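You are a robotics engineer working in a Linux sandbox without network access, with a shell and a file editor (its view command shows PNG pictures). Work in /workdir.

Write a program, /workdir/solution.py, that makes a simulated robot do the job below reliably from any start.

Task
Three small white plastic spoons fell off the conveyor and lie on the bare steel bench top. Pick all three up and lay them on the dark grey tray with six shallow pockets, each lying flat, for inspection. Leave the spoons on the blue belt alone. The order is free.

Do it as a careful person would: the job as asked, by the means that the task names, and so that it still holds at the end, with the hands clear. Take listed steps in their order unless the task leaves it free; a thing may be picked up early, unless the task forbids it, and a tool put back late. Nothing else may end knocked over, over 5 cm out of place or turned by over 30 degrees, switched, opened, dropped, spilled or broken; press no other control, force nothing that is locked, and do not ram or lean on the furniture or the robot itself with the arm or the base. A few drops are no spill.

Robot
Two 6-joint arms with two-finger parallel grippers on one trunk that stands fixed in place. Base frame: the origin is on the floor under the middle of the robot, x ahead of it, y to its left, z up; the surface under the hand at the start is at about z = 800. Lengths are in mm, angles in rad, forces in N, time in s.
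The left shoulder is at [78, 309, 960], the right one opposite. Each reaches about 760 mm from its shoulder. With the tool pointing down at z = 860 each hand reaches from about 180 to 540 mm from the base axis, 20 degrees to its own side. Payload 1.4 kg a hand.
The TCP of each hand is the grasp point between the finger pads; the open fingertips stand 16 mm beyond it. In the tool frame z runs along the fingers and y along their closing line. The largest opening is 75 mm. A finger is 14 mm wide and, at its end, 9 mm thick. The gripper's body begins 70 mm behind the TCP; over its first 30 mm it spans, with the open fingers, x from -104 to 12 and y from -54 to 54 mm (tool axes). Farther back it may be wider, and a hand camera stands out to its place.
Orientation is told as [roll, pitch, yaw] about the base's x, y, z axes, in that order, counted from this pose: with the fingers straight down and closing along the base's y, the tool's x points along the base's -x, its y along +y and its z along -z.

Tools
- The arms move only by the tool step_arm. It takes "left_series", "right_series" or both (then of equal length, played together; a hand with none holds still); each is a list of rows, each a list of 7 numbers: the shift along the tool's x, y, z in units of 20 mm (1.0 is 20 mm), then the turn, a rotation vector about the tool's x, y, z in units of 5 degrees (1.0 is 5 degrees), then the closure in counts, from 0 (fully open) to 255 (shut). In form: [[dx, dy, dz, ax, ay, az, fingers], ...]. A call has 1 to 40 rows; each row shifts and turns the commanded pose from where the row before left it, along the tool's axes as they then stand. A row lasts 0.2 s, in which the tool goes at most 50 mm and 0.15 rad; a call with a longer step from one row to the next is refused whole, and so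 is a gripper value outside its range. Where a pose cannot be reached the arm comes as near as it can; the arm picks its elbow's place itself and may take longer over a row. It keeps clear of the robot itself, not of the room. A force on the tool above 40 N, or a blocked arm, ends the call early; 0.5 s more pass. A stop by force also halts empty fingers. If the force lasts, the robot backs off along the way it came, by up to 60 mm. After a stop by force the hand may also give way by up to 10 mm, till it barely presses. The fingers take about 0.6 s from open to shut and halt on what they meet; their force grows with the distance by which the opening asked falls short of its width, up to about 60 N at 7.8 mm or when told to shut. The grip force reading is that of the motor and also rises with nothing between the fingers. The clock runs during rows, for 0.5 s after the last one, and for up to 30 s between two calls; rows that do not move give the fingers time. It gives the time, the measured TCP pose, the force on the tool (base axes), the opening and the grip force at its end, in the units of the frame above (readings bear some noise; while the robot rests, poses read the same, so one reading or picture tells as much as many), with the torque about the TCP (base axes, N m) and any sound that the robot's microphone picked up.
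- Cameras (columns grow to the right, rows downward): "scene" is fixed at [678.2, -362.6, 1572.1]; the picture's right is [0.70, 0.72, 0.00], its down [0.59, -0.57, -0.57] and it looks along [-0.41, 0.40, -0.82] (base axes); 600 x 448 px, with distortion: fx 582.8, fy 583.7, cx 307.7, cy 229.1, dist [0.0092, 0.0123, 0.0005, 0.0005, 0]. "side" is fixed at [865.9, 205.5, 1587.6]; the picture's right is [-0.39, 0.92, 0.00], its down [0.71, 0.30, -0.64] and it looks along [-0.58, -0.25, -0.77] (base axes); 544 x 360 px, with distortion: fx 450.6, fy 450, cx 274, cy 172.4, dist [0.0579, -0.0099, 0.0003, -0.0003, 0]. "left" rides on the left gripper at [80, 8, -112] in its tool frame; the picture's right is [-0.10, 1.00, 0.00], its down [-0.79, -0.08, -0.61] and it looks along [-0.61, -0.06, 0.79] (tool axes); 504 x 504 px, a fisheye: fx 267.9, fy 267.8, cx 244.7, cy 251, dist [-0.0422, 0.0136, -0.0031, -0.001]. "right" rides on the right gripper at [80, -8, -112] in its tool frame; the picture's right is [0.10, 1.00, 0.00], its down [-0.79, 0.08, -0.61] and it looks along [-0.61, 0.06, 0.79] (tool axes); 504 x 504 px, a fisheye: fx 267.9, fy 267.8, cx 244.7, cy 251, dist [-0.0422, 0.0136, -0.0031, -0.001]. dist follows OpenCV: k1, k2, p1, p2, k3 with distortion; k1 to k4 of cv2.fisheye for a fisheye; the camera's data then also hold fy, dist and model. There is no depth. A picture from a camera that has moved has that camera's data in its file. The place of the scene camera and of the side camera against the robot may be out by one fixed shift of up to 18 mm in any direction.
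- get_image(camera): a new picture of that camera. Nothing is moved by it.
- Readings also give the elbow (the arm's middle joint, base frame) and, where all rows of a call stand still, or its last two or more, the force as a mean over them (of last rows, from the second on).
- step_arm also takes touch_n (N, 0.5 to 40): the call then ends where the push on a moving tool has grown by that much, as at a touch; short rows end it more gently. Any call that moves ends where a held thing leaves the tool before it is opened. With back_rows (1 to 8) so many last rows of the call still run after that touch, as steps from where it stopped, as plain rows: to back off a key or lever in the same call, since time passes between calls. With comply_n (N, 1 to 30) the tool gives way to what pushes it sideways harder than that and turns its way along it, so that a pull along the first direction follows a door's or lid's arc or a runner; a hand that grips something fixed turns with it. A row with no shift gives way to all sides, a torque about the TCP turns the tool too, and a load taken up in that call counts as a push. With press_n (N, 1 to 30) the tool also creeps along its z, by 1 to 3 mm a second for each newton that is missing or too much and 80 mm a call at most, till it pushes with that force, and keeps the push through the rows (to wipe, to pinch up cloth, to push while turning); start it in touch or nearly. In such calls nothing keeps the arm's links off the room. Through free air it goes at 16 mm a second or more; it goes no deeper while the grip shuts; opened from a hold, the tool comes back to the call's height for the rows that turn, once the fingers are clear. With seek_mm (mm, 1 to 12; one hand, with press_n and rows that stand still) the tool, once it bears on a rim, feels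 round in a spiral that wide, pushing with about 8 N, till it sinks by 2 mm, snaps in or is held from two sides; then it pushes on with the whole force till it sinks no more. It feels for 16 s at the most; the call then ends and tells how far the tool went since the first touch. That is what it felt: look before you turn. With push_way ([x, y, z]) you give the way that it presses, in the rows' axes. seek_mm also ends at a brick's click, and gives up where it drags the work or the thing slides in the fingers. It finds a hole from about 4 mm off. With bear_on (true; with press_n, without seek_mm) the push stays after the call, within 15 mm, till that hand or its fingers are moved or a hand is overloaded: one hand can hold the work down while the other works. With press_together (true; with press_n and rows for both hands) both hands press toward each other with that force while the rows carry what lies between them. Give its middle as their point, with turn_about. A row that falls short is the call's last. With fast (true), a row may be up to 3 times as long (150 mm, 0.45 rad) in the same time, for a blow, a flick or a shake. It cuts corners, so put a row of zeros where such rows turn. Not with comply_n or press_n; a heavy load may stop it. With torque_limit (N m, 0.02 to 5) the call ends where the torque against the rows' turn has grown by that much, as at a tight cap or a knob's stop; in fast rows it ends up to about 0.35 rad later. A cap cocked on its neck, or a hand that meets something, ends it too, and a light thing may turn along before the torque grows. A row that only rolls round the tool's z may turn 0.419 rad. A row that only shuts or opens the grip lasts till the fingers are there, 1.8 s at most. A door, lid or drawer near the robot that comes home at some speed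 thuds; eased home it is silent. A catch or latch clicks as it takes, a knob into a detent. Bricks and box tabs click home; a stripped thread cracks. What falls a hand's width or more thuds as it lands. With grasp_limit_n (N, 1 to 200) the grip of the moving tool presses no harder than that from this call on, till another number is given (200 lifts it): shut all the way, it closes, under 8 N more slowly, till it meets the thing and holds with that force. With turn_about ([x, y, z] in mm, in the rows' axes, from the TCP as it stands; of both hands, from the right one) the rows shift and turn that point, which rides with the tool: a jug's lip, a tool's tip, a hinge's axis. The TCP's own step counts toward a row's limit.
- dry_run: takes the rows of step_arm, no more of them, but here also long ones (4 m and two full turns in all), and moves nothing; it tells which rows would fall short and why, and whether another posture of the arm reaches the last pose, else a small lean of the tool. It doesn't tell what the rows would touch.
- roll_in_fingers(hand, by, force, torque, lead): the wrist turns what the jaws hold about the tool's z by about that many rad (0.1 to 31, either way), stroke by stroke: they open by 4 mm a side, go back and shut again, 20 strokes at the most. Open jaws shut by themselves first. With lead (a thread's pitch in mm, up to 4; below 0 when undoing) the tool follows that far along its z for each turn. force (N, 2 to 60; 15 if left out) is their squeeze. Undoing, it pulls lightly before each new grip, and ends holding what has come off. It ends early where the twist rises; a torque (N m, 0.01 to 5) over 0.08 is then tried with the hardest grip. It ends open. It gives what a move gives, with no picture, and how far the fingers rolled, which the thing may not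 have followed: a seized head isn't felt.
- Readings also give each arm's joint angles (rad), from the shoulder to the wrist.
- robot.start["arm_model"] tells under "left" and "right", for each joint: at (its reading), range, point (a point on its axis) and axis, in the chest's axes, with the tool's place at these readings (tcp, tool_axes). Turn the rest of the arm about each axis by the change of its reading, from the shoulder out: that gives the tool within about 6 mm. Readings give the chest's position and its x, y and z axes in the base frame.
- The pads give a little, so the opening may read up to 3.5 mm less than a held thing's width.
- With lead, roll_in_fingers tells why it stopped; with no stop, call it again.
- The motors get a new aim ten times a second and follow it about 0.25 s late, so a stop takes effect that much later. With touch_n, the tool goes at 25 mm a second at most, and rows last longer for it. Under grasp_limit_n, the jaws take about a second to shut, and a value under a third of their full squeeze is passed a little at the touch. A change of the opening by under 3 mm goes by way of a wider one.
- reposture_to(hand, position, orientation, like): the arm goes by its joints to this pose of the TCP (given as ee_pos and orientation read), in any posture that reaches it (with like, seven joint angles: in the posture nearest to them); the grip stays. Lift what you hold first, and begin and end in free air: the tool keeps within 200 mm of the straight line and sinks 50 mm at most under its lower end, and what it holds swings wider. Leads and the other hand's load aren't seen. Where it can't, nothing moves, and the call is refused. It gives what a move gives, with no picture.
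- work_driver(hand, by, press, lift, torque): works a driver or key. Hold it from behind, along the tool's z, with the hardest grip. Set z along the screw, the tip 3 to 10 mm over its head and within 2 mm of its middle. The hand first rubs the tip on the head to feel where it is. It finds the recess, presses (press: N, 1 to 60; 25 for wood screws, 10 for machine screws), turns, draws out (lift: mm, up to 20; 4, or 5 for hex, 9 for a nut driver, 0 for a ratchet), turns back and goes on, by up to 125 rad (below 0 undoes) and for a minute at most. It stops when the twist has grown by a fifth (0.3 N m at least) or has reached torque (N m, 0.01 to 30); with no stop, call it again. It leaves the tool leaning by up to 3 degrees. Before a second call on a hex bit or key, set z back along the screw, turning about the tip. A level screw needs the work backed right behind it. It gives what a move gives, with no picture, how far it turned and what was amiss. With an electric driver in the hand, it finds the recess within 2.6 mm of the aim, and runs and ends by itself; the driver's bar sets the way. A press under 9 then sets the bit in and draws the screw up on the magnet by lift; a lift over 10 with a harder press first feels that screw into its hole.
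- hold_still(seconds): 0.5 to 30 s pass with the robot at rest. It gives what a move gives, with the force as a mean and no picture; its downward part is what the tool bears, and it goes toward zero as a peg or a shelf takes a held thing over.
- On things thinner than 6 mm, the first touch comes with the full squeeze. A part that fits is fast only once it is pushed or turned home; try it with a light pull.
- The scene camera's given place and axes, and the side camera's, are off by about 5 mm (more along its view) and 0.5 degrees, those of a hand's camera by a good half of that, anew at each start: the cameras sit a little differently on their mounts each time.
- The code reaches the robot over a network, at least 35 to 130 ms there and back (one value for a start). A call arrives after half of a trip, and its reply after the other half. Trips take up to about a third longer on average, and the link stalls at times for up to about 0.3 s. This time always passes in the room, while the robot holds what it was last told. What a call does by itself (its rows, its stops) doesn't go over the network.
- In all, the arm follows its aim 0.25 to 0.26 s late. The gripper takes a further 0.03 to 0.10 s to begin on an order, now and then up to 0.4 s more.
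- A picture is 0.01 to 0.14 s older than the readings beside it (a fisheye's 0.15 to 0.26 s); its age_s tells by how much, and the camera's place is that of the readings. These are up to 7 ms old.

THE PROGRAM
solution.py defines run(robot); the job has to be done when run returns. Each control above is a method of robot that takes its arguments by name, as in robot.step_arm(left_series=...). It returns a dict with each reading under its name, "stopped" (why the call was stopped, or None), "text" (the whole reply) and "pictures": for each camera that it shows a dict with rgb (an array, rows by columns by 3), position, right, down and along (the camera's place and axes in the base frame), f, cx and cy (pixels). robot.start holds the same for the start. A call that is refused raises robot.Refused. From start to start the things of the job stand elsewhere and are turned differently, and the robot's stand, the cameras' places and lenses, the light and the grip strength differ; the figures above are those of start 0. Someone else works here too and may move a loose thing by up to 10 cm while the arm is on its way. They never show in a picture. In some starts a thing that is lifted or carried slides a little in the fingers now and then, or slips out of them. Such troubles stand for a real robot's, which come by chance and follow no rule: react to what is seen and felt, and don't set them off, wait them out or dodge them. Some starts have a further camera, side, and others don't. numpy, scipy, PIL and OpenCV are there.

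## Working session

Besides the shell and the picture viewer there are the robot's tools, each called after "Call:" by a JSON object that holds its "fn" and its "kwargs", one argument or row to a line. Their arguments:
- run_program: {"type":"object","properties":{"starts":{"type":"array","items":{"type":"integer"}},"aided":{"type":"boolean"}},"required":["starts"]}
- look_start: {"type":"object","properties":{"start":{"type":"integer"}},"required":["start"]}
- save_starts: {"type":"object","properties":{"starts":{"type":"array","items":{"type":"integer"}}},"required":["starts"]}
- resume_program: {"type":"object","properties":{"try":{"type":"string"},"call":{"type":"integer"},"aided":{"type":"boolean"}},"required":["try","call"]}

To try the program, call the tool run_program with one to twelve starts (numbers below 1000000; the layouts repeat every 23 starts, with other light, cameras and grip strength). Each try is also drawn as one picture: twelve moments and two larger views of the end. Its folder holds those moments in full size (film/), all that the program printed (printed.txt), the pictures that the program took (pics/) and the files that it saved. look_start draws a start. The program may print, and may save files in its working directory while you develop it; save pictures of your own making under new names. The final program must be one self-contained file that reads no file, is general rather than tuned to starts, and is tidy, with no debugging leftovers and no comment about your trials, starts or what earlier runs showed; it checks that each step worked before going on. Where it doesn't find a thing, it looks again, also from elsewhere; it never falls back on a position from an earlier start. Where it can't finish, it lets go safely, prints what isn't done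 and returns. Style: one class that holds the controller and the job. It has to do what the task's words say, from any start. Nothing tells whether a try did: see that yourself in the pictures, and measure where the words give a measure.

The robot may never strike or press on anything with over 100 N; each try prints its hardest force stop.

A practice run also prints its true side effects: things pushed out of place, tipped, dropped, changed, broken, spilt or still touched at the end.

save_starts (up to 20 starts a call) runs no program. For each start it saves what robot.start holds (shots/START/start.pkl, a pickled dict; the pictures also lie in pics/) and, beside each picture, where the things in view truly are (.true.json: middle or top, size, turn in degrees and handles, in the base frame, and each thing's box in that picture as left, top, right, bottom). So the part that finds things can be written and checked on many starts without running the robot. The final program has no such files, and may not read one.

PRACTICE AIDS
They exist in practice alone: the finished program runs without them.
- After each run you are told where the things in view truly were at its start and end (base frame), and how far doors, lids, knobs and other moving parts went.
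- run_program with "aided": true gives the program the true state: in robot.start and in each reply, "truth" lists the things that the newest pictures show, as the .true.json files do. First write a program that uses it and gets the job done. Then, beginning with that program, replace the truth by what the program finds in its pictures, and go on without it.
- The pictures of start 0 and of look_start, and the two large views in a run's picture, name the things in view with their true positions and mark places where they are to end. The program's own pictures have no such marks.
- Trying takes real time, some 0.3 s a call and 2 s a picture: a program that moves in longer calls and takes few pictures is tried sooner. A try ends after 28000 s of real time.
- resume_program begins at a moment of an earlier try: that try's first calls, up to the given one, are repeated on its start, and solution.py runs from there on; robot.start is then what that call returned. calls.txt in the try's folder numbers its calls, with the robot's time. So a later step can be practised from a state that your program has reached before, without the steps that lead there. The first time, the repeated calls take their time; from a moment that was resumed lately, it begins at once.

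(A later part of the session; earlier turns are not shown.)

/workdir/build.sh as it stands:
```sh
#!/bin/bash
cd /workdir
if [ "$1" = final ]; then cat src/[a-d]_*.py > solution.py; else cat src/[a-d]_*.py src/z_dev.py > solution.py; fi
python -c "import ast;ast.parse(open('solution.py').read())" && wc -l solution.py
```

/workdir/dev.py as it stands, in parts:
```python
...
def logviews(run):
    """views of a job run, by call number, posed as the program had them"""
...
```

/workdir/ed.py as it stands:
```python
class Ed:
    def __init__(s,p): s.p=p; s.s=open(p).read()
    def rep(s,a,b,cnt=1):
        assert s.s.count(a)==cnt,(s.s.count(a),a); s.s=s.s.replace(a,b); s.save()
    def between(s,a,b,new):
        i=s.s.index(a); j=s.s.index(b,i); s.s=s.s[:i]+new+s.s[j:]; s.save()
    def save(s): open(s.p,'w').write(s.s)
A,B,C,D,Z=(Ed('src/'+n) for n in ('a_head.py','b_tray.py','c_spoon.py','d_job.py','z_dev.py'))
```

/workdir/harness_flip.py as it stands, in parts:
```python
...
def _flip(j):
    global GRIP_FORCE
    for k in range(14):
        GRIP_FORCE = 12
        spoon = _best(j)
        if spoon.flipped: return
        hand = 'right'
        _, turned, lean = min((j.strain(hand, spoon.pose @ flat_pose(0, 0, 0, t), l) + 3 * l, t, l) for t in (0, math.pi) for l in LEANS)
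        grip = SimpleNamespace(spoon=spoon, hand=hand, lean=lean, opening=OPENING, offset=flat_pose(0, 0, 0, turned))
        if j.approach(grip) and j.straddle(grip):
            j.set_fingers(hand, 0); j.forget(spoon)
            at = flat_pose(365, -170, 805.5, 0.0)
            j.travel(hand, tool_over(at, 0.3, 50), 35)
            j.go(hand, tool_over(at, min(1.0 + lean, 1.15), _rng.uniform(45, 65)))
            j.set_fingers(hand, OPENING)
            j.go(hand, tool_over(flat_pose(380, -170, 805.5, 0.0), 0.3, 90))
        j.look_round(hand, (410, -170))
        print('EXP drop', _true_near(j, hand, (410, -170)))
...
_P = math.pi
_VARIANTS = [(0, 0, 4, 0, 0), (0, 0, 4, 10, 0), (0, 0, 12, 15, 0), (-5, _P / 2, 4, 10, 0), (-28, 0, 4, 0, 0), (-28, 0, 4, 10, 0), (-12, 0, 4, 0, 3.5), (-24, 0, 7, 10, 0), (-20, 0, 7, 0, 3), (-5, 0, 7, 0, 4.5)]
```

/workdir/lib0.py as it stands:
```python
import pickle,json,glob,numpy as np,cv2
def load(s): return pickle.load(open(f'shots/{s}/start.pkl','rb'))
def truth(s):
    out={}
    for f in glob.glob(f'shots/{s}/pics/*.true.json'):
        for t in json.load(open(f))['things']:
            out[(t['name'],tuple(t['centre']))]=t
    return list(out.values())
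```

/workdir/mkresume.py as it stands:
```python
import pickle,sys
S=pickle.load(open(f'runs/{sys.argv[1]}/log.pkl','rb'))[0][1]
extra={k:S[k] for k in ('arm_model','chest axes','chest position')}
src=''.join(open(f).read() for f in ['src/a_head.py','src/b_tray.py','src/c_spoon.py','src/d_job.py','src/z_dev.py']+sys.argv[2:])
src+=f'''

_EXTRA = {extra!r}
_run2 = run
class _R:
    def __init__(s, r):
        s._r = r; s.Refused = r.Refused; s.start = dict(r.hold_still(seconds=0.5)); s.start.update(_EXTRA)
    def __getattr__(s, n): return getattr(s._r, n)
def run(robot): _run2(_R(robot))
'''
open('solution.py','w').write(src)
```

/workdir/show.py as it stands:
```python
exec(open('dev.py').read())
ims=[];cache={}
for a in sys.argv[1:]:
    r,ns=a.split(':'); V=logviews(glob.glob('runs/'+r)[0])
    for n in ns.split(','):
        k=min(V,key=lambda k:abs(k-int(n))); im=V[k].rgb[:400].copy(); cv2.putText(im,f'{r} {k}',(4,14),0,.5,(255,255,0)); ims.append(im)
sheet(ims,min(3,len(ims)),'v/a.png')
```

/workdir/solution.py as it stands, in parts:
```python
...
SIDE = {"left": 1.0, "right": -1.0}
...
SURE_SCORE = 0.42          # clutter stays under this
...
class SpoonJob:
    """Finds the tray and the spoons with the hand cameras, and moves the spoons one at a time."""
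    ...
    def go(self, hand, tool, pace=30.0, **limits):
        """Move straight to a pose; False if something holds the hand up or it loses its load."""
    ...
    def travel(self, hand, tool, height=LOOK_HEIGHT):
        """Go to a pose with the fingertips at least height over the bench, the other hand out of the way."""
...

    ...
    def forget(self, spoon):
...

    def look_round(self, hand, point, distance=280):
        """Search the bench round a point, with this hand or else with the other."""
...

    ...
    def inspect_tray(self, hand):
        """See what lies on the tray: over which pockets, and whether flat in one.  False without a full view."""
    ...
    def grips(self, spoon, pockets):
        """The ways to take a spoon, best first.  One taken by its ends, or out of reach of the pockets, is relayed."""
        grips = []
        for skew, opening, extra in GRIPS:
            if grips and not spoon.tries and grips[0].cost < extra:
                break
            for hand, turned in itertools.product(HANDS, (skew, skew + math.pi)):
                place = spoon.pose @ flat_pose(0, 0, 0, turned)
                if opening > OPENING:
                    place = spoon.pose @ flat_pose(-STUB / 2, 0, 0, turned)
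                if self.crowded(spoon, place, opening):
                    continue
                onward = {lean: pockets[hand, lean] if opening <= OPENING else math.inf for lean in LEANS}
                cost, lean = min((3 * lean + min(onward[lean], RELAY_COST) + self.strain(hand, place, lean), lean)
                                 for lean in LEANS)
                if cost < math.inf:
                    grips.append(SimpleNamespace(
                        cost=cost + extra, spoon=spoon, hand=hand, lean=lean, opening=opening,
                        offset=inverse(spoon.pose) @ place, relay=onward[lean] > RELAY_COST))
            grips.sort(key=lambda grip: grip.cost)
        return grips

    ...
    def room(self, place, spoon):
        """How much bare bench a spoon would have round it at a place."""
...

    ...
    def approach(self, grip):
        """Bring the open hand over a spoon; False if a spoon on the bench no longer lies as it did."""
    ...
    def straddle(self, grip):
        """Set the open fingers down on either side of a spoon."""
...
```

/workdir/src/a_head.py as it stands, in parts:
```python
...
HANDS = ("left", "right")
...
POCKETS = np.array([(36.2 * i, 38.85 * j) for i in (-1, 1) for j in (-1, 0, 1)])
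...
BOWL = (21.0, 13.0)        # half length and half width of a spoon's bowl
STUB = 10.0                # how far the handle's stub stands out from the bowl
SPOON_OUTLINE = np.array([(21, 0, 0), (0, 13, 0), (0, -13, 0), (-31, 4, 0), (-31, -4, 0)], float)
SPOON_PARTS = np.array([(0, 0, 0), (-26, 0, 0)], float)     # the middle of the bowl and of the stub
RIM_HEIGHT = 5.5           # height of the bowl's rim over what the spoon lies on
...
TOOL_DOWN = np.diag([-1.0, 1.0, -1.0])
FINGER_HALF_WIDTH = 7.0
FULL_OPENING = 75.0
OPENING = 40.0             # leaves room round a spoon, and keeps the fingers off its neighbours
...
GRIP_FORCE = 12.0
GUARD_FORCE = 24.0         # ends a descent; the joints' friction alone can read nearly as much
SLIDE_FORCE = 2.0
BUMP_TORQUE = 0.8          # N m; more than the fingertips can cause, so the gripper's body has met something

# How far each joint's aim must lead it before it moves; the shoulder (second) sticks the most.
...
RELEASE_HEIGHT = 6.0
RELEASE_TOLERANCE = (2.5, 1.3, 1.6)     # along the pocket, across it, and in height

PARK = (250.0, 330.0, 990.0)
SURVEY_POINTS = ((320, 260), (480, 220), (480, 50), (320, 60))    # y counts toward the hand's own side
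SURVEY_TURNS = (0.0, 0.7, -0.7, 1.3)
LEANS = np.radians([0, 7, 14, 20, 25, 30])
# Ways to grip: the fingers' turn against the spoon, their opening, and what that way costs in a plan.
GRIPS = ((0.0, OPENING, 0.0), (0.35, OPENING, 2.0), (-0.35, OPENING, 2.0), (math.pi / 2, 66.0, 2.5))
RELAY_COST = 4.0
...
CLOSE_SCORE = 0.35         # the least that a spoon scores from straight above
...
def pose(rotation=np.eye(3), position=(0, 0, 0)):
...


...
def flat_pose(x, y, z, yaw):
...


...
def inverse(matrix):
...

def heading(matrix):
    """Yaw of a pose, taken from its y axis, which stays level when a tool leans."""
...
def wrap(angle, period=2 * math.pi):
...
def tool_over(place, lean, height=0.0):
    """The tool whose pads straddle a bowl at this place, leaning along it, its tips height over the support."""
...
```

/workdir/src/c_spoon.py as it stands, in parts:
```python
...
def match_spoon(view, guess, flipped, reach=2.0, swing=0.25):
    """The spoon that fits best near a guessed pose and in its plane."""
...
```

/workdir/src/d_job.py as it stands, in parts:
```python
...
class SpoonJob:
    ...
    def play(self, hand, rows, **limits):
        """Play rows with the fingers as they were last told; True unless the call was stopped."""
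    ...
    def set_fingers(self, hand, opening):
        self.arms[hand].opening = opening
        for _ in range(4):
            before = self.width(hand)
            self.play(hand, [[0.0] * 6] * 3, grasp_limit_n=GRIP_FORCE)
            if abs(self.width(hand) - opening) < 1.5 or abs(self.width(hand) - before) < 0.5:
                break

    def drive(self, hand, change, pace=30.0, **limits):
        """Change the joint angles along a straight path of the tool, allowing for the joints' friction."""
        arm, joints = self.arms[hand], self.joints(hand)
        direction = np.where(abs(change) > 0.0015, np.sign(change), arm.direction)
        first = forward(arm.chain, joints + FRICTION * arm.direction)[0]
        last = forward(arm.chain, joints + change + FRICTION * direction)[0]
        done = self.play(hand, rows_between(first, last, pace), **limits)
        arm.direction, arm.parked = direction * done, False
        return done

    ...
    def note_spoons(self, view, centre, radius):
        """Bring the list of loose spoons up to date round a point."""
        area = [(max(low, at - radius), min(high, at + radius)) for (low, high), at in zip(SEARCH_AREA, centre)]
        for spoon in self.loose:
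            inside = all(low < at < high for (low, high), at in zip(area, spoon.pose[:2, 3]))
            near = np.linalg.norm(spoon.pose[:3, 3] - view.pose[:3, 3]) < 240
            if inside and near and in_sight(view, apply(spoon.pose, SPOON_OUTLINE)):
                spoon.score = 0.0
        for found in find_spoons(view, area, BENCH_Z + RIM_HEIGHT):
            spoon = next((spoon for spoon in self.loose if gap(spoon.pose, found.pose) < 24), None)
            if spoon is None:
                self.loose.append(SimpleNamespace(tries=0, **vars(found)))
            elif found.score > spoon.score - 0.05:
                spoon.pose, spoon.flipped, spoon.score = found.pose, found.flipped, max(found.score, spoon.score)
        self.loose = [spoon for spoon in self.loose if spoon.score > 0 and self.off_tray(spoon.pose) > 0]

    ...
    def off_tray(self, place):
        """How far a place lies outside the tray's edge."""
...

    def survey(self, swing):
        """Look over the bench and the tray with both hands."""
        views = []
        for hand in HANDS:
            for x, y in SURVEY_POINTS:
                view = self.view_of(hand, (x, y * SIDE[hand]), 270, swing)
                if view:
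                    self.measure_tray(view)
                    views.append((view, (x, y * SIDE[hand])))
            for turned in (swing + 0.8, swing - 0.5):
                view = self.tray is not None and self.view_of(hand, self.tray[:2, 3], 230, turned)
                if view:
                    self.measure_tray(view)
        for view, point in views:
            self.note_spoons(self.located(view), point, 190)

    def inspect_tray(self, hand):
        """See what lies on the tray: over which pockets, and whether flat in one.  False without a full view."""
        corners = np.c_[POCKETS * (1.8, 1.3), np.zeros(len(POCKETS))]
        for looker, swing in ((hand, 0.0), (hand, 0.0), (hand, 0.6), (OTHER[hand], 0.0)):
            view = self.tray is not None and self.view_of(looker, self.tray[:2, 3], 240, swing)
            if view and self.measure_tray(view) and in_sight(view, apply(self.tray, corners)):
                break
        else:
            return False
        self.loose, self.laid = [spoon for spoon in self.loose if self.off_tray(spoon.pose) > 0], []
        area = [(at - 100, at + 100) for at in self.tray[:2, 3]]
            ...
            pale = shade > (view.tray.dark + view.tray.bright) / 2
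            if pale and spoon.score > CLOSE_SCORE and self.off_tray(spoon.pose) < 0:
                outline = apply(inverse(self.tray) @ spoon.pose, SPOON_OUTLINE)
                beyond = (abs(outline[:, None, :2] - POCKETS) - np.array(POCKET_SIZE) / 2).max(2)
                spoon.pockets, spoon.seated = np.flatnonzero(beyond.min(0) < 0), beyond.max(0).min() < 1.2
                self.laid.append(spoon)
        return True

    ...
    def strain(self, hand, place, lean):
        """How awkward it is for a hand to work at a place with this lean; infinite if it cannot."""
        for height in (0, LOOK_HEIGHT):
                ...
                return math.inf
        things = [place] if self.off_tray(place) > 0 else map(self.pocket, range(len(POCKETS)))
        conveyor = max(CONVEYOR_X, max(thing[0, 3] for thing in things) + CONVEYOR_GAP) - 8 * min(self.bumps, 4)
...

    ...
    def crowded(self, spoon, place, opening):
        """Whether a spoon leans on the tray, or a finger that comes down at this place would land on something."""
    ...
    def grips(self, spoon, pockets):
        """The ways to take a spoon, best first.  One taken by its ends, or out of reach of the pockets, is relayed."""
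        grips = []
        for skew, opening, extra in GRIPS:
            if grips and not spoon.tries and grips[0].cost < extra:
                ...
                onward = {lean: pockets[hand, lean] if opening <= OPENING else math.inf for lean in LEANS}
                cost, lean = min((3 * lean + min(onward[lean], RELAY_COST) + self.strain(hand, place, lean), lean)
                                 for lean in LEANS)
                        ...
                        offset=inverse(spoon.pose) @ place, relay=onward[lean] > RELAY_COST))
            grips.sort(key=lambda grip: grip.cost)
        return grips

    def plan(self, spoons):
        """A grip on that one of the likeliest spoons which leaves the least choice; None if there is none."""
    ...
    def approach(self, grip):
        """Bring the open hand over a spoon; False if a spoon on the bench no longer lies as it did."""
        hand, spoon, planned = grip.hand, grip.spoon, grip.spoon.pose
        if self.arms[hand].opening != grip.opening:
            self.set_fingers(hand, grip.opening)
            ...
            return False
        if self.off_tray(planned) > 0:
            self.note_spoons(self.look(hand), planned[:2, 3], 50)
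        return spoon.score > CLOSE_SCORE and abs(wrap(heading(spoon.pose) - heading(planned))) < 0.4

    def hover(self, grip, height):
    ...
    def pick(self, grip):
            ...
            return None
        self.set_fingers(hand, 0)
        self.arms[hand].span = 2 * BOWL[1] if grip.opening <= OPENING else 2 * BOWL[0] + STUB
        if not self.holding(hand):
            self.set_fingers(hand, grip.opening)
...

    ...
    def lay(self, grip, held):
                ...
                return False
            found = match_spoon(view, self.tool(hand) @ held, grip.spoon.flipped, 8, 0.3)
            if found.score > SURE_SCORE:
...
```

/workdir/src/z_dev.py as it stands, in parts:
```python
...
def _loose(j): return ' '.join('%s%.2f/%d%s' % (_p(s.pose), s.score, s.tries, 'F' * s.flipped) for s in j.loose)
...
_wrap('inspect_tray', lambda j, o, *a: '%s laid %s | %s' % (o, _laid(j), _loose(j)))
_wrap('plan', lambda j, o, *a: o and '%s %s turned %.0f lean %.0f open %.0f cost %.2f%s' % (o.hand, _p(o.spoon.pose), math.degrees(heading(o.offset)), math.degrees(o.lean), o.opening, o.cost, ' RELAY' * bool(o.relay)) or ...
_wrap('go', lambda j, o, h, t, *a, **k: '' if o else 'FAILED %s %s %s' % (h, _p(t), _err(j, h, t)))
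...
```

Call:
{"fn": "resume_program", "kwargs": {
  "try": "016_start33",
  "call": 186,
  "aided": true
}}

```text
start 33: the program ran to its end; ended at 996 s after 562 calls; force stops 0; side effects: none; picture: runs/019_start33/film.png
truly, at the start (base frame, mm): plastic spoon middle [422.0, 236.0, 803.0], turned 69.0 degrees; sample tray middle [363.0, 57.0, 805.0], turned 172.0 degrees; plastic spoon middle [358.0, -78.0, 803.0], turned 90.0 degrees; plastic spoon middle [343.0, -238.0, 803.0], turned 87.0 degrees; sample cup middle [512.0, 350.0, 828.0], turned -90.0 degrees; tare key middle [499.0, 457.0, 836.0], slid to -0.0 (shut 0.0, open 2.0); tub lid middle [637.0, 355.0, 856.0], turned -90.0 degrees; batch tub middle [637.0, 355.0, 829.0], turned -90.0 degrees; catch tray middle [654.0, -121.0, 825.0], turned -90.0 degrees; measuring wheel middle [715.0, 44.0, 932.0], turned to -0.0 degrees (shut 0.0, open 360.0); encoder arm middle [731.0, 81.0, 929.0], turned to -0.0 degrees (shut 0.0, open 100.0); bench scale middle [567.0, 500.0, 821.0], turned -90.0 degrees; scrap cup middle [575.0, -435.0, 828.0], turned -90.0 degrees
truly, at the end (base frame, mm): plastic spoon middle [331.0, 98.0, 808.0], turned -14.0 degrees; sample tray middle [363.0, 57.0, 805.0], turned 172.0 degrees; plastic spoon middle [383.0, -241.0, 803.0], turned -42.0 degrees; plastic spoon middle [398.0, 52.0, 808.0], turned -30.0 degrees; sample cup middle [512.0, 350.0, 828.0], turned -90.0 degrees; tare key middle [499.0, 457.0, 836.0], slid to -0.0 (shut 0.0, open 2.0); scrap cup middle [575.0, -435.0, 828.0], turned -90.0 degrees; bench scale middle [567.0, 500.0, 821.0], turned -90.0 degrees; start button middle [572.0, -555.0, 874.0], slid to -0.0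 (shut 0.0, open 4.0); tub lid middle [637.0, 355.0, 856.0], turned -90.0 degrees; batch tub middle [637.0, 355.0, 829.0], turned -90.0 degrees
truly, parts that move: tare key slides from 0 (shut) to 2 (open) mm: -0 at the start, -0 to -0 on the way, -0 at the end; measuring wheel turns from 0 (shut) to 360 (open) degrees: -0 at the start, -0 to -0 on the way, -0 at the end; encoder arm turns from 0 (shut) to 100 (open) degrees: -0 at the start, -0 to -0 on the way, -0 at the end; start button slides from 0 (shut) to 4 (open) mm: -0 at the start, -0 to -0 on the way, -0 at the end; speed dial turns from 0 (shut) to 120 (open) degrees: 0 at the start, 0 to 0 on the way, 0 at the end; stop button slides from 0 (shut) to 4 (open) mm: -0 at the start, -0 to -0 on the way, -0 at the end; direction switch turns from 0 (shut) to 60 (open) degrees: 0 at the start, 0 to 0 on the way, 0 at the end
Not done: 2 of 3 spoons lie on the tray, 2 of them flat in a pocket.
```

```bash
cd /workdir && grep EXP runs/019_start33/trace.txt
```

```text
EXP drop ([418.0, -161.0, 803.0], 6.0, 0)
EXP drop ([406.0, -168.0, 803.0], 0.0, 0)
EXP drop ([402.0, -183.0, 803.0], -30.0, 180)
EXP 158 (0, 0, 4, 0, 0) right 0 0.0 flipped True width 0.0 22.1 [0.3, 0.4, 0.0] then 0.0 rose 5.5 ([404.0, -181.0, 803.0], -31.0, 180)
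EXP 195 (0, 0, 4, 10, 0) right 0 0.0 flipped True width 22.8 4.5 [-2.3, -0.2, 9.5] then 0.0 rose -0.1 ([402.0, -184.0, 803.0], -32.0, 180)
EXP 242 (0, 0, 12, 15, 0) right 0 0.0 flipped True width 9.1 13.9 [-3.7, -3.6, 16.7] then 0.0 rose 1.6 ([397.0, -203.0, 803.0], -33.0, 180)
EXP 289 (-5, 1.6, 4, 10, 0) right 2 0.0 flipped True width 49.5 5.2 [-0.7, 0.2, 10.7] then 0.0 rose -0.7 ([390.0, -214.0, 803.0], -33.0, 180)
EXP 334 (-28, 0, 4, 0, 0) right 0 0.0 flipped True width 6.2 44.2 [0.5, 0.1, 3.3] then 0.0 rose 0.8 ([392.0, -210.0, 803.0], -22.0, 180)
EXP 382 (-28, 0, 4, 10, 0) right 0 0.0 flipped True width 22.0 3.4 [-0.3, -0.2, 10.4] then 0.0 rose -0.9 ([392.0, -211.0, 803.0], -14.0, 180)
EXP 428 (-12, 0, 4, 0, 3.5) right 0 0.0 flipped True width 0.2 45.3 [-0.5, -0.5, 0.3] then 0.2 rose 5.4 ([389.0, -216.0, 803.0], -27.0, 180)
EXP 467 (-24, 0, 7, 10, 0) right 0 0.0 flipped True width 9.2 8.0 [-3.6, -2.3, 13.3] then 8.8 rose -1.0 ([389.0, -234.0, 836.0], -38.0, 176)
EXP 506 (-20, 0, 7, 0, 3) right 0 0.0 flipped True width 0.0 16.2 [-0.8, 0.6, -0.3] then 0.0 rose 5.3 ([392.0, -233.0, 803.0], -39.0, 180)
EXP 544 (-5, 0, 7, 0, 4.5) right 0 0.0 flipped True width 9.5 9.0 [-1.1, 0.0, 1.2] then 0.0 rose 2.0 ([391.0, -233.0, 803.0], -43.0, 180)
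```

```bash
cd /workdir && python - <<'EOF'
s=open('harness_flip.py').read()
i=s.index('_VARIANTS = [')
s=s[:i]+"_VARIANTS = [(-24, 0, 7, 10, 0), (-24, 0, 12, 10, 0), (-27, 0, 12, 10, 0), (-27, 0, 8, 10, 0), (-22, 0, 8, 10, 0), (-24, 0, 8, 5, 0), (-24, 0, 8, 0, 0), (-27, 0, 8, 5, 0), (0, 0, 7, 15, 0), (-5, _P / 2, 8, 15, 0), (-24, 0, 10, 15, 0), (-24, 0, 7, 10, 0), (-30, 0, 9, 10, 0), (-24, 0, 20, 15, 0)]\n"
open('harness_flip.py','w').write(s)
EOF
python mkresume.py 016_start33 harness_flip.py
```

```text
(no output)
```

Call:
{"fn": "resume_program", "kwargs": {
  "try": "016_start33",
  "call": 186,
  "aided": true
}}

```text
start 33: the program ran to its end; ended at 1464 s after 961 calls; force stops 1, the hardest at 40 N; side effects: none; picture: runs/020_start33/film.png
truly, at the start (base frame, mm): plastic spoon middle [422.0, 236.0, 803.0], turned 69.0 degrees; sample tray middle [363.0, 57.0, 805.0], turned 172.0 degrees; plastic spoon middle [358.0, -78.0, 803.0], turned 90.0 degrees; plastic spoon middle [343.0, -238.0, 803.0], turned 87.0 degrees; sample cup middle [512.0, 350.0, 828.0], turned -90.0 degrees; tare key middle [499.0, 457.0, 836.0], slid to -0.0 (shut 0.0, open 2.0); tub lid middle [637.0, 355.0, 856.0], turned -90.0 degrees; batch tub middle [637.0, 355.0, 829.0], turned -90.0 degrees; catch tray middle [654.0, -121.0, 825.0], turned -90.0 degrees; measuring wheel middle [715.0, 44.0, 932.0], turned to -0.0 degrees (shut 0.0, open 360.0); encoder arm middle [731.0, 81.0, 929.0], turned to -0.0 degrees (shut 0.0, open 100.0); bench scale middle [567.0, 500.0, 821.0], turned -90.0 degrees; scrap cup middle [575.0, -435.0, 828.0], turned -90.0 degrees
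truly, at the end (base frame, mm): plastic spoon middle [331.0, 98.0, 808.0], turned -14.0 degrees; sample tray middle [363.0, 57.0, 805.0], turned 172.0 degrees; plastic spoon middle [382.0, -410.0, 803.0], turned -146.0 degrees; plastic spoon middle [398.0, 52.0, 808.0], turned -30.0 degrees; sample cup middle [512.0, 350.0, 828.0], turned -90.0 degrees; tare key middle [499.0, 457.0, 836.0], slid to -0.0 (shut 0.0, open 2.0); scrap cup middle [575.0, -435.0, 828.0], turned -90.0 degrees; bench scale middle [567.0, 500.0, 821.0], turned -90.0 degrees; start button middle [572.0, -555.0, 874.0], slid to -0.0 (shut 0.0, open 4.0); tub lid middle [637.0, 355.0, 856.0], turned -90.0 degrees; batch tub middle [637.0, 355.0, 829.0], turned -90.0 degrees
truly, parts that move: tare key slides from 0 (shut) to 2 (open) mm: -0 at the start, -0 to -0 on the way, -0 at the end; measuring wheel turns from 0 (shut) to 360 (open) degrees: -0 at the start, -0 to -0 on the way, -0 at the end; encoder arm turns from 0 (shut) to 100 (open) degrees: -0 at the start, -0 to -0 on the way, -0 at the end; start button slides from 0 (shut) to 4 (open) mm: -0 at the start, -0 to -0 on the way, -0 at the end; speed dial turns from 0 (shut) to 120 (open) degrees: 0 at the start, 0 to 0 on the way, 0 at the end; stop button slides from 0 (shut) to 4 (open) mm: -0 at the start, -0 to -0 on the way, -0 at the end; direction switch turns from 0 (shut) to 60 (open) degrees: 0 at the start, 0 to 0 on the way, 0 at the end; main switch turns from 0 (shut) to 90 (open) degrees: 90 at the start, 90 to 90 on the way, 90 at the end
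Not done: 2 of 3 spoons lie on the tray, 2 of them flat in a pocket.
```

```bash
cd /workdir && grep EXP runs/020_start33/trace.txt
```

```text
EXP drop ([412.0, -165.0, 803.0], 4.0, 0)
EXP drop ([419.0, -168.0, 803.0], -1.0, 0)
EXP drop ([433.0, -164.0, 803.0], 1.0, 0)
EXP drop ([414.0, -171.0, 803.0], -18.0, 0)
EXP drop ([429.0, -164.0, 803.0], -24.0, 0)
EXP drop ([385.0, -166.0, 803.0], 27.0, 0)
EXP drop ([399.0, -166.0, 803.0], 3.0, 0)
EXP drop ([400.0, -171.0, 803.0], -3.0, 0)
EXP drop ([387.0, -170.0, 803.0], 1.0, 0)
EXP drop ([430.0, -212.0, 803.0], -86.0, 180)
EXP 362 (-24, 0, 7, 10, 0) right 3 0.0 flipped True width 11.7 7.0 [-4.8, 0.1, 12.5] then 11.6 rose -1.3 ([418.0, -221.0, 836.0], -82.0, 179)
EXP 404 (-24, 0, 12, 10, 0) right 3 0.0 flipped True width 10.4 14.1 [-3.4, 1.7, 12.1] then 9.8 rose -1.3 ([407.0, -231.0, 838.0], -87.0, 179)
EXP 446 (-27, 0, 12, 10, 0) right 3 0.0 flipped True width 9.3 9.5 [-3.3, 1.7, 12.2] then 9.2 rose -1.6 ([397.0, -240.0, 837.0], -86.0, 180)
EXP 489 (-27, 0, 8, 10, 0) right 3 0.0 flipped True width 0.0 45.1 [-1.6, 2.7, 12.8] then 0.0 rose -1.3 ([369.0, -255.0, 803.0], -122.0, 180)
EXP 528 (-22, 0, 8, 10, 0) right 3 0.0 flipped True width 13.6 4.8 [-3.7, 0.9, 12.0] then 13.0 rose -0.8 ([358.0, -255.0, 838.0], -118.0, 179)
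EXP 567 (-24, 0, 8, 5, 0) right 3 0.0 flipped True width 13.0 6.3 [-2.3, 0.8, 8.6] then 12.2 rose -0.9 ([350.0, -257.0, 837.0], -118.0, 179)
EXP 606 (-24, 0, 8, 0, 0) right 3 0.0 flipped True width 13.5 6.6 [-1.9, -0.3, 2.2] then 0.0 rose -0.3 ([370.0, -324.0, 803.0], -50.0, 180)
EXP 649 (-27, 0, 8, 5, 0) right 0 0.0 flipped True width 8.8 35.2 [-1.5, -2.0, 8.0] then 8.8 rose -0.9 ([366.0, -333.0, 839.0], -45.0, 173)
EXP 689 (0, 0, 7, 15, 0) right 0 0.0 flipped True width 23.8 6.2 [0.2, -0.9, 14.1] then 0.0 rose -0.4 ([363.0, -335.0, 803.0], -47.0, 180)
EXP 735 (-5, 1.6, 8, 15, 0) right 2 0.0 flipped True width 43.2 4.7 [-3.2, 2.6, 15.0] then 0.0 rose -0.0 ([359.0, -343.0, 803.0], -47.0, 180)
EXP 811 (-24, 0, 10, 15, 0) right 0 0.0 flipped True width 12.3 7.0 [-3.4, -1.5, 16.9] then 0.0 rose -1.5 ([411.0, -409.0, 803.0], -178.0, 180)
EXP 864 (-24, 0, 7, 10, 0) right 3 0.24 flipped True width 10.7 10.8 [-8.1, 2.0, 12.8] then 10.7 rose 0.0 ([409.0, -409.0, 835.0], -179.0, 179)
EXP 904 (-30, 0, 9, 10, 0) right 3 0.35 flipped True width 0.0 7.7 [-6.9, 1.9, 12.8] then 0.0 rose -0.3 ([384.0, -412.0, 803.0], -153.0, 180)
EXP 943 (-24, 0, 20, 15, 0) right 3 0.0 flipped True width 12.6 16.6 [-0.8, 2.2, 16.7] then 12.2 rose -0.6 ([379.0, -411.0, 834.0], -146.0, 179)
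```

```bash
cd /workdir && grep -n "STOP" runs/020_start33/trace.txt | cut -c1-200; cat dev.py | head -60; python show.py 020_start33:362,372,414,538,659,874
```

```text
186:   STOP 607 stopped in row 4 (right hand): the held thing left the tool; the commanded pose is now the measured one
225:   STOP 750 stopped in row 1 (right hand): the force on the tool passed its limit at 40 N (the readings are from after the stop); the commanded pose is now the me
246:   STOP 812 stopped in row 4 (right hand): the held thing left the tool; the commanded pose is now the measured one
import glob,pickle,time,sys,os
exec(''.join(open(f).read() for f in sorted(glob.glob('src/[a-c]_*.py'))))
from scipy.optimize import least_squares
from geo import shots,sheet
from lib0 import load,truth
def toolpose(read,h): return pose(Rotation.from_euler('xyz',read[h+'_orientation']).as_matrix()@TOOL_DOWN,read[h+'_ee_pos'])
def startshots(n):
    d=load(n); d['truth']=truth(n)
    return [dict(tag='start',cam=c,pic=p,read=d,truth=d['truth'],start=d,run=f'shots/{n}') for c,p in d['pictures'].items()]
def viewof(s,margin=6):
    v=make_view(s['pic'])
    if s['cam'] in HANDS: hide_gripper(v,inverse(v.pose)@toolpose(s['read'],s['cam']),s['read'][s['cam']+'_grip_width'])
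    return v
def calibrated(run):
    """shots of a run with hand cameras corrected through the joint model, in the true frame"""
    S=shots(run); F=pickle.load(open('fits.pkl','rb')); out=[]
    for h in HANDS:
        O=[f for f in F if f['run']==run and f['cam']==h and f['q']>.88 and f['n']>150]
        ch=arm_chain(S[0]['start'],h); tr=[t for t in S[0]['start']['truth'] if t['name']=='sample tray'][0]
        T0=flat_pose(*tr['centre'][:2],811,math.radians(tr['yaw']))
        def cor(x,read,P):
            q=np.array(read[h+'_joint angles'])[ch.used]
            return nudge([*x[6:9],0,0,0])@forward(ch,q+x[:6])[0]@inverse(forward(ch,q)[0])@P
        def errs(x):
            o_=[]
            for o in O:
                W=cor(x,o['read'],o['pose'])@o['frame']
                if W[:3,0]@T0[:3,0]<0: W=W@flat_pose(0,0,0,math.pi)
                o_.append(np.r_[W[:3,3]-T0[:3,3],np.degrees(turn_vector(W[:3,:3]@T0[:3,:3].T))]/[1,1,1,.3,.3,.4])
            return np.ravel(o_)
        sp=np.r_[.015,.02,.02,.05,.04,.05,5,5,5]
        x=least_squares(lambda x:np.r_[errs(x),x/sp],np.zeros(9),x_scale=sp,loss='soft_l1',f_scale=1.5).x if O else np.zeros(9)
        for s in S:
            if s['cam']==h:
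                s['view']=viewof(s); s['view'].pose=cor(x,s['read'],s['view'].pose)
    for s in S:
        if 'view' not in s: s['view']=viewof(s)
    return S
def patch(v,P,z,size=(70,44),res=.25,img=None):
    a,b=np.meshgrid(np.arange(-size[0]/2,size[0]/2,res),np.arange(-size[1]/2,size[1]/2,res))
    X=apply(P,np.stack([a,b,a*0],-1)); X[...,2]=z
    uv=pixels(v,X).astype(np.float32); return cv2.remap(v.grey if img is None else img,uv,None,cv2.INTER_CUBIC)
def logviews(run):
    """views of a job run, by call number, posed as the program had them"""
    L=pickle.load(open(run+'/log.pkl','rb')); out={}; last=L[0][1]
    for i,(t,o) in enumerate(L):
        if 'left_ee_pos' in o: last=o
        if t=='view':
            g=L[i-1][1]; p=g['pictures'][o['hand']]; v=make_view(p); v.rgb=p['rgb']
            hide_gripper(v,inverse(o['mount'])@inverse(v.pose)@toolpose(last,o['hand']),last[o['hand']+'_grip_width'])
            v.given=v.pose; v.pose=o['pose']; v.hand=o['hand']; v.tooltrue=o['tool']; v.tray0=o['tray']; v.truth=g.get('truth'); v.read=last; v.n=o['n']; v.run=run
            out[o['n']]=v
    return out
def remount(V):
    """true tool pose in the camera's axes per hand, from the finger outline"""
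    out={}
    for h in HANDS:
        F=[]
        for k,v in V.items():
            if v.hand==h and v.read[h+'_grip_width']>35 and len(F)<6:
```

View /workdir/v/a.png

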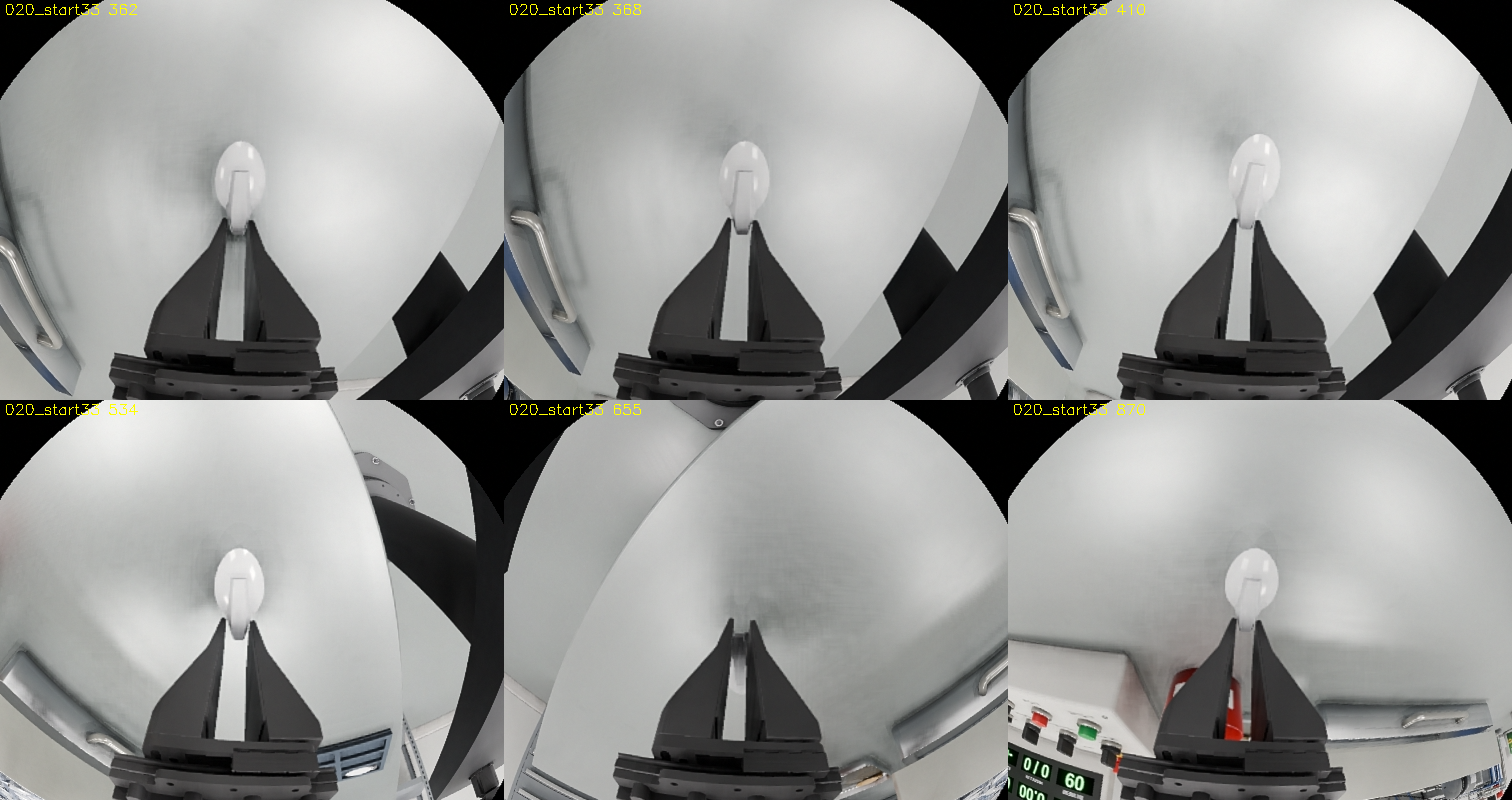

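```bash
cd /workdir && cp -r src src_v4 && cat > t47.py <<'EOF'
exec(open('dev.py').read())
V=logviews('runs/020_start33')
for n,turned in ((368,1),(410,1),(452,1),(534,1),(573,1),(655,0),(870,1),(949,1)):
    k=min(V,key=lambda k:abs(k-n)); v=V[k]
    tool=v.tooltrue
    # nominal held: bowl 24 mm from the pads
    lean=math.acos(-tool[2,2])
    place=flat_pose(*tool[:3,3],heading(tool))
    t0=tool_over(place,lean); place=pose(position=tool[:3,3]-t0[:3,3])@place
    g=place@flat_pose(0,0,0,math.pi*turned)@flat_pose(24,0,0,0)
    for reach in (8,12):
        f=match_spoon(v,g,True,reach,0.3); d=inverse(g)@f.pose
        print(k,reach,'score %.2f'%f.score,d[:2,3].round(1),round(math.degrees(heading(d))),end=' | ')
    print()
EOF
python t47.py
```

```text
368 8 score 0.47 [ 4.  -0.3] 5 | 368 12 score 0.47 [ 4.  -0.3] 5 | 
410 8 score 0.47 [ 7.5 -3.1] -2 | 410 12 score 0.47 [ 7.5 -3.2] -3 | 
452 8 score 0.49 [ 8.4 -0.7] 2 | 452 12 score 0.49 [ 8.5 -0.8] 2 | 
534 8 score 0.54 [0.  0.5] 7 | 534 12 score 0.54 [0.  0.4] 7 | 
573 8 score 0.53 [ 1.8 -0.7] 3 | 573 12 score 0.53 [ 1.7 -0.7] 3 | 
655 8 score 0.30 [-5.6  1.1] 3 | 655 12 score 0.30 [-5.7  1. ] 3 | 
870 8 score 0.41 [ 2.2 -0.3] 2 | 870 12 score 0.41 [ 2.3 -0.3] 1 | 
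949 8 score 0.56 [0.5 1.6] 10 | 949 12 score 0.56 [0.5 1.6] 10 | 
```

```bash
cd /workdir && cat > e1.py <<'EOF'
from ed import *
A.rep('''SPOON_OUTLINE = np.array([(21, 0, 0), (0, 13, 0), (0, -13, 0), (-31, 4, 0), (-31, -4, 0)], float)
''','''SPOON_OUTLINE = np.array([(21, 0, 0)] + [(x, side * y, 0) for x, y in ((0, 13), (15, 9), (-15, 9), (-31, 4))
                                         for side in (-1, 1)], float)
''')
A.rep('''SLIDE_FORCE = 2.0
''','''SLIDE_FORCE = 2.0
PINCH_FORCE = 10.0         # keeps the fingertips down on the bench while they shut
''')
A.between('# Ways to grip:','RELAY_COST','''# Ways to grip: where along the spoon, the fingers' turn against it, their opening, the width that they then hold,
# and what that way costs in a plan.  Upside down, a bowl has no side to hold by, so the stub is taken.
UPRIGHT_GRIPS = ((0, 0, OPENING, 26, 0), (0, 0.35, OPENING, 26, 2), (0, -0.35, OPENING, 26, 2),
                 (-STUB / 2, math.pi / 2, 66, 52, 2.5))
FLIPPED_GRIPS = ((-23, 0, OPENING, 12.5, 0),)
''')
A.rep('''RELEASE_TOLERANCE = (2.5, 1.3, 1.6)     # along the pocket, across it, and in height
''','''RELEASE_TOLERANCE = (2.5, 1.3, 1.6)     # along the pocket, across it, and in height
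SEATED_TURN = 0.33         # turned by more against its pocket, a spoon rides on the ribs
TRAY_MARGIN = 5.0          # a bowl whose middle is nearer than this to the tray's edge lies on the tray
''')
D.rep('''if spoon.score > 0 and self.off_tray(spoon.pose) > 0]''','''if spoon.score > 0 and not self.on_tray(spoon.pose)]''')
D.rep('''    def survey(self, swing):''','''    def on_tray(self, place):
        return self.off_tray(place) < TRAY_MARGIN

    def survey(self, swing):''')
D.rep('''[spoon for spoon in self.loose if self.off_tray(spoon.pose) > 0], []''','''[spoon for spoon in self.loose if not self.on_tray(spoon.pose)], []''')
D.rep('''spoon.score > CLOSE_SCORE and self.off_tray(spoon.pose) < 0:''','''spoon.score > CLOSE_SCORE and self.on_tray(spoon.pose):''')
D.rep('''                spoon.pockets, spoon.seated = np.flatnonzero(beyond.min(0) < 0), beyond.max(0).min() < 1.2
''','''                straight = abs(wrap(heading(spoon.pose) - heading(self.tray), math.pi)) < SEATED_TURN
                spoon.pockets, spoon.seated = np.flatnonzero(beyond.min(0) < 0), straight and beyond.max(0).min() < 1.2
''')
D.rep('''        things = [place] if self.off_tray(place) > 0 else map(self.pocket, range(len(POCKETS)))''','''        things = map(self.pocket, range(len(POCKETS))) if self.on_tray(place) else [place]''')
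D.rep('''        if self.off_tray(planned) > 0:''','''        if not self.on_tray(planned):''')
D.between('''        for skew, opening, extra in GRIPS:''','''            grips.sort(''','''        for along, skew, opening, span, extra in FLIPPED_GRIPS if spoon.flipped else UPRIGHT_GRIPS:
            if grips and not spoon.tries and grips[0].cost < extra:
                break
            for hand, turned in itertools.product(HANDS, (skew, skew + math.pi)):
                place = spoon.pose @ flat_pose(along, 0, 0, turned)
                if self.crowded(spoon, place, opening):
                    continue
                onward = {lean: pockets[hand, lean] if opening <= OPENING else math.inf for lean in LEANS}
                cost, lean = min((3 * lean + min(onward[lean], RELAY_COST) + self.strain(hand, place, lean), lean)
                                 for lean in LEANS)
                hides_bowl = spoon.flipped and turned == 0
                if cost < math.inf:
                    grips.append(SimpleNamespace(
                        cost=cost + extra + 2 * hides_bowl, spoon=spoon, hand=hand, lean=lean, opening=opening,
                        span=span, offset=inverse(spoon.pose) @ place, relay=onward[lean] > RELAY_COST))
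''')
D.rep('''        self.set_fingers(hand, 0)
        self.arms[hand].span = 2 * BOWL[1] if grip.opening <= OPENING else 2 * BOWL[0] + STUB
''','''        if spoon.flipped:
            self.pinch(hand)
        self.set_fingers(hand, 0)
        self.arms[hand].span = grip.span
''')
D.rep('''    def drive(self, hand, change''','''    def pinch(self, hand):
        """Shut the fingers while they bear on the bench, so that they cannot ride up over sloping sides."""
        self.play(hand, [STILL] * 6, press_n=PINCH_FORCE)
        self.arms[hand].opening = 0
        self.play(hand, [STILL] * 14, press_n=PINCH_FORCE, grasp_limit_n=GRIP_FORCE)

    def drive(self, hand, change''')
D.rep('[[0.0] * 6] * 3','[STILL] * 3')
A.rep('''FINGER_HALF_WIDTH = 7.0
''','''STILL = [0.0] * 6          # a row that does not move
FINGER_HALF_WIDTH = 7.0
''')
D.rep('grip.spoon.flipped, 8, 0.3)','grip.spoon.flipped, 10, 0.3)')
D.rep('''        return spoon.score > CLOSE_SCORE and abs(wrap(heading(spoon.pose) - heading(planned))) < 0.4
''','''        turned = wrap(heading(spoon.pose) - heading(planned))
        return spoon.score > CLOSE_SCORE and spoon.flipped == flipped and abs(turned) < 0.4
''')
D.rep('''        hand, spoon, planned = grip.hand, grip.spoon, grip.spoon.pose
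''','''        hand, spoon, planned, flipped = grip.hand, grip.spoon, grip.spoon.pose, grip.spoon.flipped
''')
EOF
python e1.py && ./build.sh && python t40.py | tail -30; awk 'length>120' src/[a-d]*.py
```

```text
1258 solution.py
0 | l(543,150) L30 T-0 c1.6 cl79 >3 cl194 | r(377,-264) L0 T180 c0.1 cl157 >0 cl204 | r(397,-157) L0 T-0 c0.3 cl138 >4 cl159
1 | r(398,-184) L14 T180 c1.1 cl103 >5 cl95 | l(289,-182) L20 T180 c1.2 cl226 >1 cl41 | l(304,37) L0 T-0 c0.2 cl217 >3 cl76
2 | l(431,173) L14 T0 c0.8 cl54 >2 cl26 | r(467,-162) L0 T180 c0.6 cl26 >5 cl76 | r(345,-210) L7 T-0 c0.8 cl100 >4 cl79
3 | r(332,-270) L0 T180 c0.2 cl137 >2 cl68 | l(274,56) L0 T0 c0.1 cl185 >0 cl77 | r(267,-317) L0 T-0 c0.0 cl177 >1 cl72
4 | l(239,74) L0 T180 c0.2 cl202 >0 cl132 | r(387,-174) L0 T180 c0.1 cl57 >2 cl134 | r(348,-317) L0 T180 c0.1 cl92 >1 cl133
5 | l(465,235) L20 T180 c1.2 cl65 >1 cl58 | r(432,-94) L20 T-0 c1.1 cl78 >2 cl60 | l(297,9) L0 T180 c0.2 cl190 >3 cl95
6 | r(417,-157) L7 T180 c0.6 cl75 >5 cl277 | r(493,-82) L7 T180 c0.6 cl47 >4 cl238 | l(377,164) L0 T180 c0.1 cl114 >2 cl279
7 | r(479,-241) L0 T0 c0.8 cl63 >0 cl114 | l(388,197) L7 T0 c0.6 cl122 >2 cl106 | r(281,-76) L0 T180 c0.4 cl253 >1 cl105
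8 | l(411,86) L0 T180 c0.4 cl65 >2 cl271 | r(339,-263) L0 T180 c0.2 cl125 >5 cl234 | r(470,-62) L0 T-0 c0.2 cl25 >4 cl196
9 | r(457,-261) L0 T180 c0.6 cl123 >5 cl252 | l(395,233) L0 T180 c0.2 cl163 >4 cl216 | r(393,-319) L0 T-0 c0.2 cl158 >3 cl174
10 | r(343,-233) L0 T0 c0.3 cl196 >2 cl95 | r(358,-73) L0 T-0 c0.4 cl187 >5 cl167 | l(424,241) L0 T0 c0.3 cl131 >0 cl84
11 | r(323,-262) L0 T0 c0.4 cl193 >5 cl185 | l(415,225) L7 T0 c0.4 cl108 >2 cl130 | r(326,-153) L0 T-0 c0.2 cl157 >4 cl151
12 | l(505,177) L0 T180 c0.7 cl42 >5 cl83 | r(324,-101) L0 T0 c0.1 cl172 >3 cl85 | r(373,-225) L0 T180 c0.2 cl110 >0 cl158
13 | l(316,286) L0 T180 c0.3 cl231 >0 cl92 | r(343,-205) L0 T-0 c0.2 cl157 >2 cl122 | l(282,-124) L0 T0 c0.2 cl232 >1 cl107
14 | r(527,-97) L20 T-0 c1.6 cl60 >3 cl170 | r(392,-235) L0 T0 c0.4 cl144 >0 cl203 | l(338,206) L0 T180 c0.3 cl202 >2 cl161
15 | r(465,-194) L30 T-0 c2.2 cl61 >2 cl170 | r(332,-206) L0 T180 c0.3 cl150 >1 cl105 | l(337,111) L0 T-0 c0.2 cl145 >3 cl128
16 | l(532,225) L25 T-0 c1.7 cl145 >2 cl120 | r(335,-133) L0 T180 c0.4 cl203 >0 cl69 | r(429,-293) L0 T180 c0.3 cl128 >1 cl73
17 | r(270,-301) L0 T180 c0.2 cl212 >5 cl171 | l(348,140) L0 T180 c0.1 cl114 >2 cl219 | r(286,-177) L0 T180 c0.1 cl195 >4 cl133
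18 | r(502,-139) L30 T0 c1.8 cl29 >3 cl124 | l(401,225) L0 T180 c0.4 cl160 >2 cl129 | r(358,-241) L0 T180 c0.4 cl149 >0 cl143
19 | r(408,-48) L0 T0 c0.4 cl133 >0 cl125 | r(345,-242) L7 T180 c0.7 cl153 >1 cl130 | l(425,179) L0 T-0 c0.4 cl114 >2 cl115
20 | r(491,-191) L30 T-0 c1.7 cl43 >2 cl126 | l(568,137) L30 T180 c1.7 cl54 >0 cl125 | r(360,-281) L0 T180 c0.3 cl122 >5 cl145
21 | r(492,-250) L25 T-0 c1.4 cl42 >0 cl232 | l(359,168) L0 T180 c0.3 cl193 >3 cl237 | r(386,-270) L0 T-0 c0.1 cl98 >1 cl192
22 | l(461,127) L25 T180 c1.4 cl17 >0 cl120 | r(321,-257) L0 T180 c0.3 cl112 >5 cl213 | r(394,-226) L0 T180 c0.3 cl38 >4 cl189
```

```bash
cd /workdir && cat > e2.py <<'EOF'
from ed import *
A.between('# Ways to grip:','RELAY_COST','''# Ways to grip: where along the spoon, the fingers' turn against it, their opening, the width that they then hold,
# and what that way costs in a plan.
BOWL_GRIPS = ((0, 0, OPENING, 26, 0), (0, 0.35, OPENING, 26, 2), (0, -0.35, OPENING, 26, 2),
              (-STUB / 2, math.pi / 2, 66, 52, 2.5))
STUB_GRIPS = ((-23, 0, OPENING, 12.5, 0),)
''')
D.rep('''        grips = []
        for along, skew, opening, span, extra in FLIPPED_GRIPS if spoon.flipped else UPRIGHT_GRIPS:
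''','''        by_stub = spoon.flipped or spoon.tries % 3 == 2     # upside down, a bowl has no side to hold by
        grips = []
        for along, skew, opening, span, extra in STUB_GRIPS if by_stub else BOWL_GRIPS:
''')
D.rep('hides_bowl = spoon.flipped and turned == 0','hides_bowl = by_stub and turned == 0')
D.rep('''                        span=span, offset=inverse(spoon.pose) @ place, relay=onward[lean] > RELAY_COST))''',
'''                        span=span, by_stub=by_stub, offset=inverse(spoon.pose) @ place,
                        relay=onward[lean] > RELAY_COST))''')
D.rep('''        if spoon.flipped:
            self.pinch(hand)''','''        if grip.by_stub:
            self.pinch(hand)''')
Z.rep("' RELAY' * bool(o.relay))","' RELAY' * bool(o.relay) + ' STUB' * bool(o.by_stub))")
EOF
python e2.py
cat > harness_flip3.py <<'EOF'


# ======== practice harness: turn the spoons over first, then do the job
_rng = np.random.default_rng(2)
_work0 = SpoonJob.work
def _work(j):
    j.survey(0.0); j.checked = j.inspect_tray('right')
    for k in range(9):
        up = [s for s in j.loose if not s.flipped and s.score > SURE_SCORE]
        if not up: break
        spoon = up[0]
        opts = [(j.strain(h, spoon.pose @ flat_pose(0, 0, 0, t), l) + 6 * l, h, t, l) for h in HANDS for t in (0, math.pi) for l in (-0.5, -0.3, 0, 0.25, 0.5) if l >= 0 or spoon.pose[0, 3] < 440]
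        _, hand, turned, lean = min(opts)
        spots = [flat_pose(x, y * SIDE[hand], 805.5, 0.3 * SIDE[hand]) for x in (400, 370) for y in range(120, 400, 30)]
        at = max(spots, key=lambda p: min(j.room(p, spoon), 100) - 0.02 * abs(p[1, 3]))
        grip = SimpleNamespace(spoon=spoon, hand=hand, lean=lean, opening=OPENING, offset=flat_pose(0, 0, 0, turned))
        if j.approach(grip) and j.straddle(grip):
            j.set_fingers(hand, 0); j.forget(spoon)
            j.travel(hand, tool_over(at, 0.3, 50), 35)
            j.go(hand, tool_over(at, 1.15, _rng.uniform(48, 60)))
            j.set_fingers(hand, OPENING)
            j.go(hand, tool_over(at, 0.3, 90))
        else:
            at = spoon.pose; spoon.score -= 0.1
        j.look_round(hand, at[:2, 3] + (20, 0))
        print('DROPPED lean', lean, _loose(j))
    _work0(j)
SpoonJob.work = _work
EOF
cat src/[a-d]_*.py src/z_dev.py harness_flip3.py > solution.py
```

```text
(no output)
```

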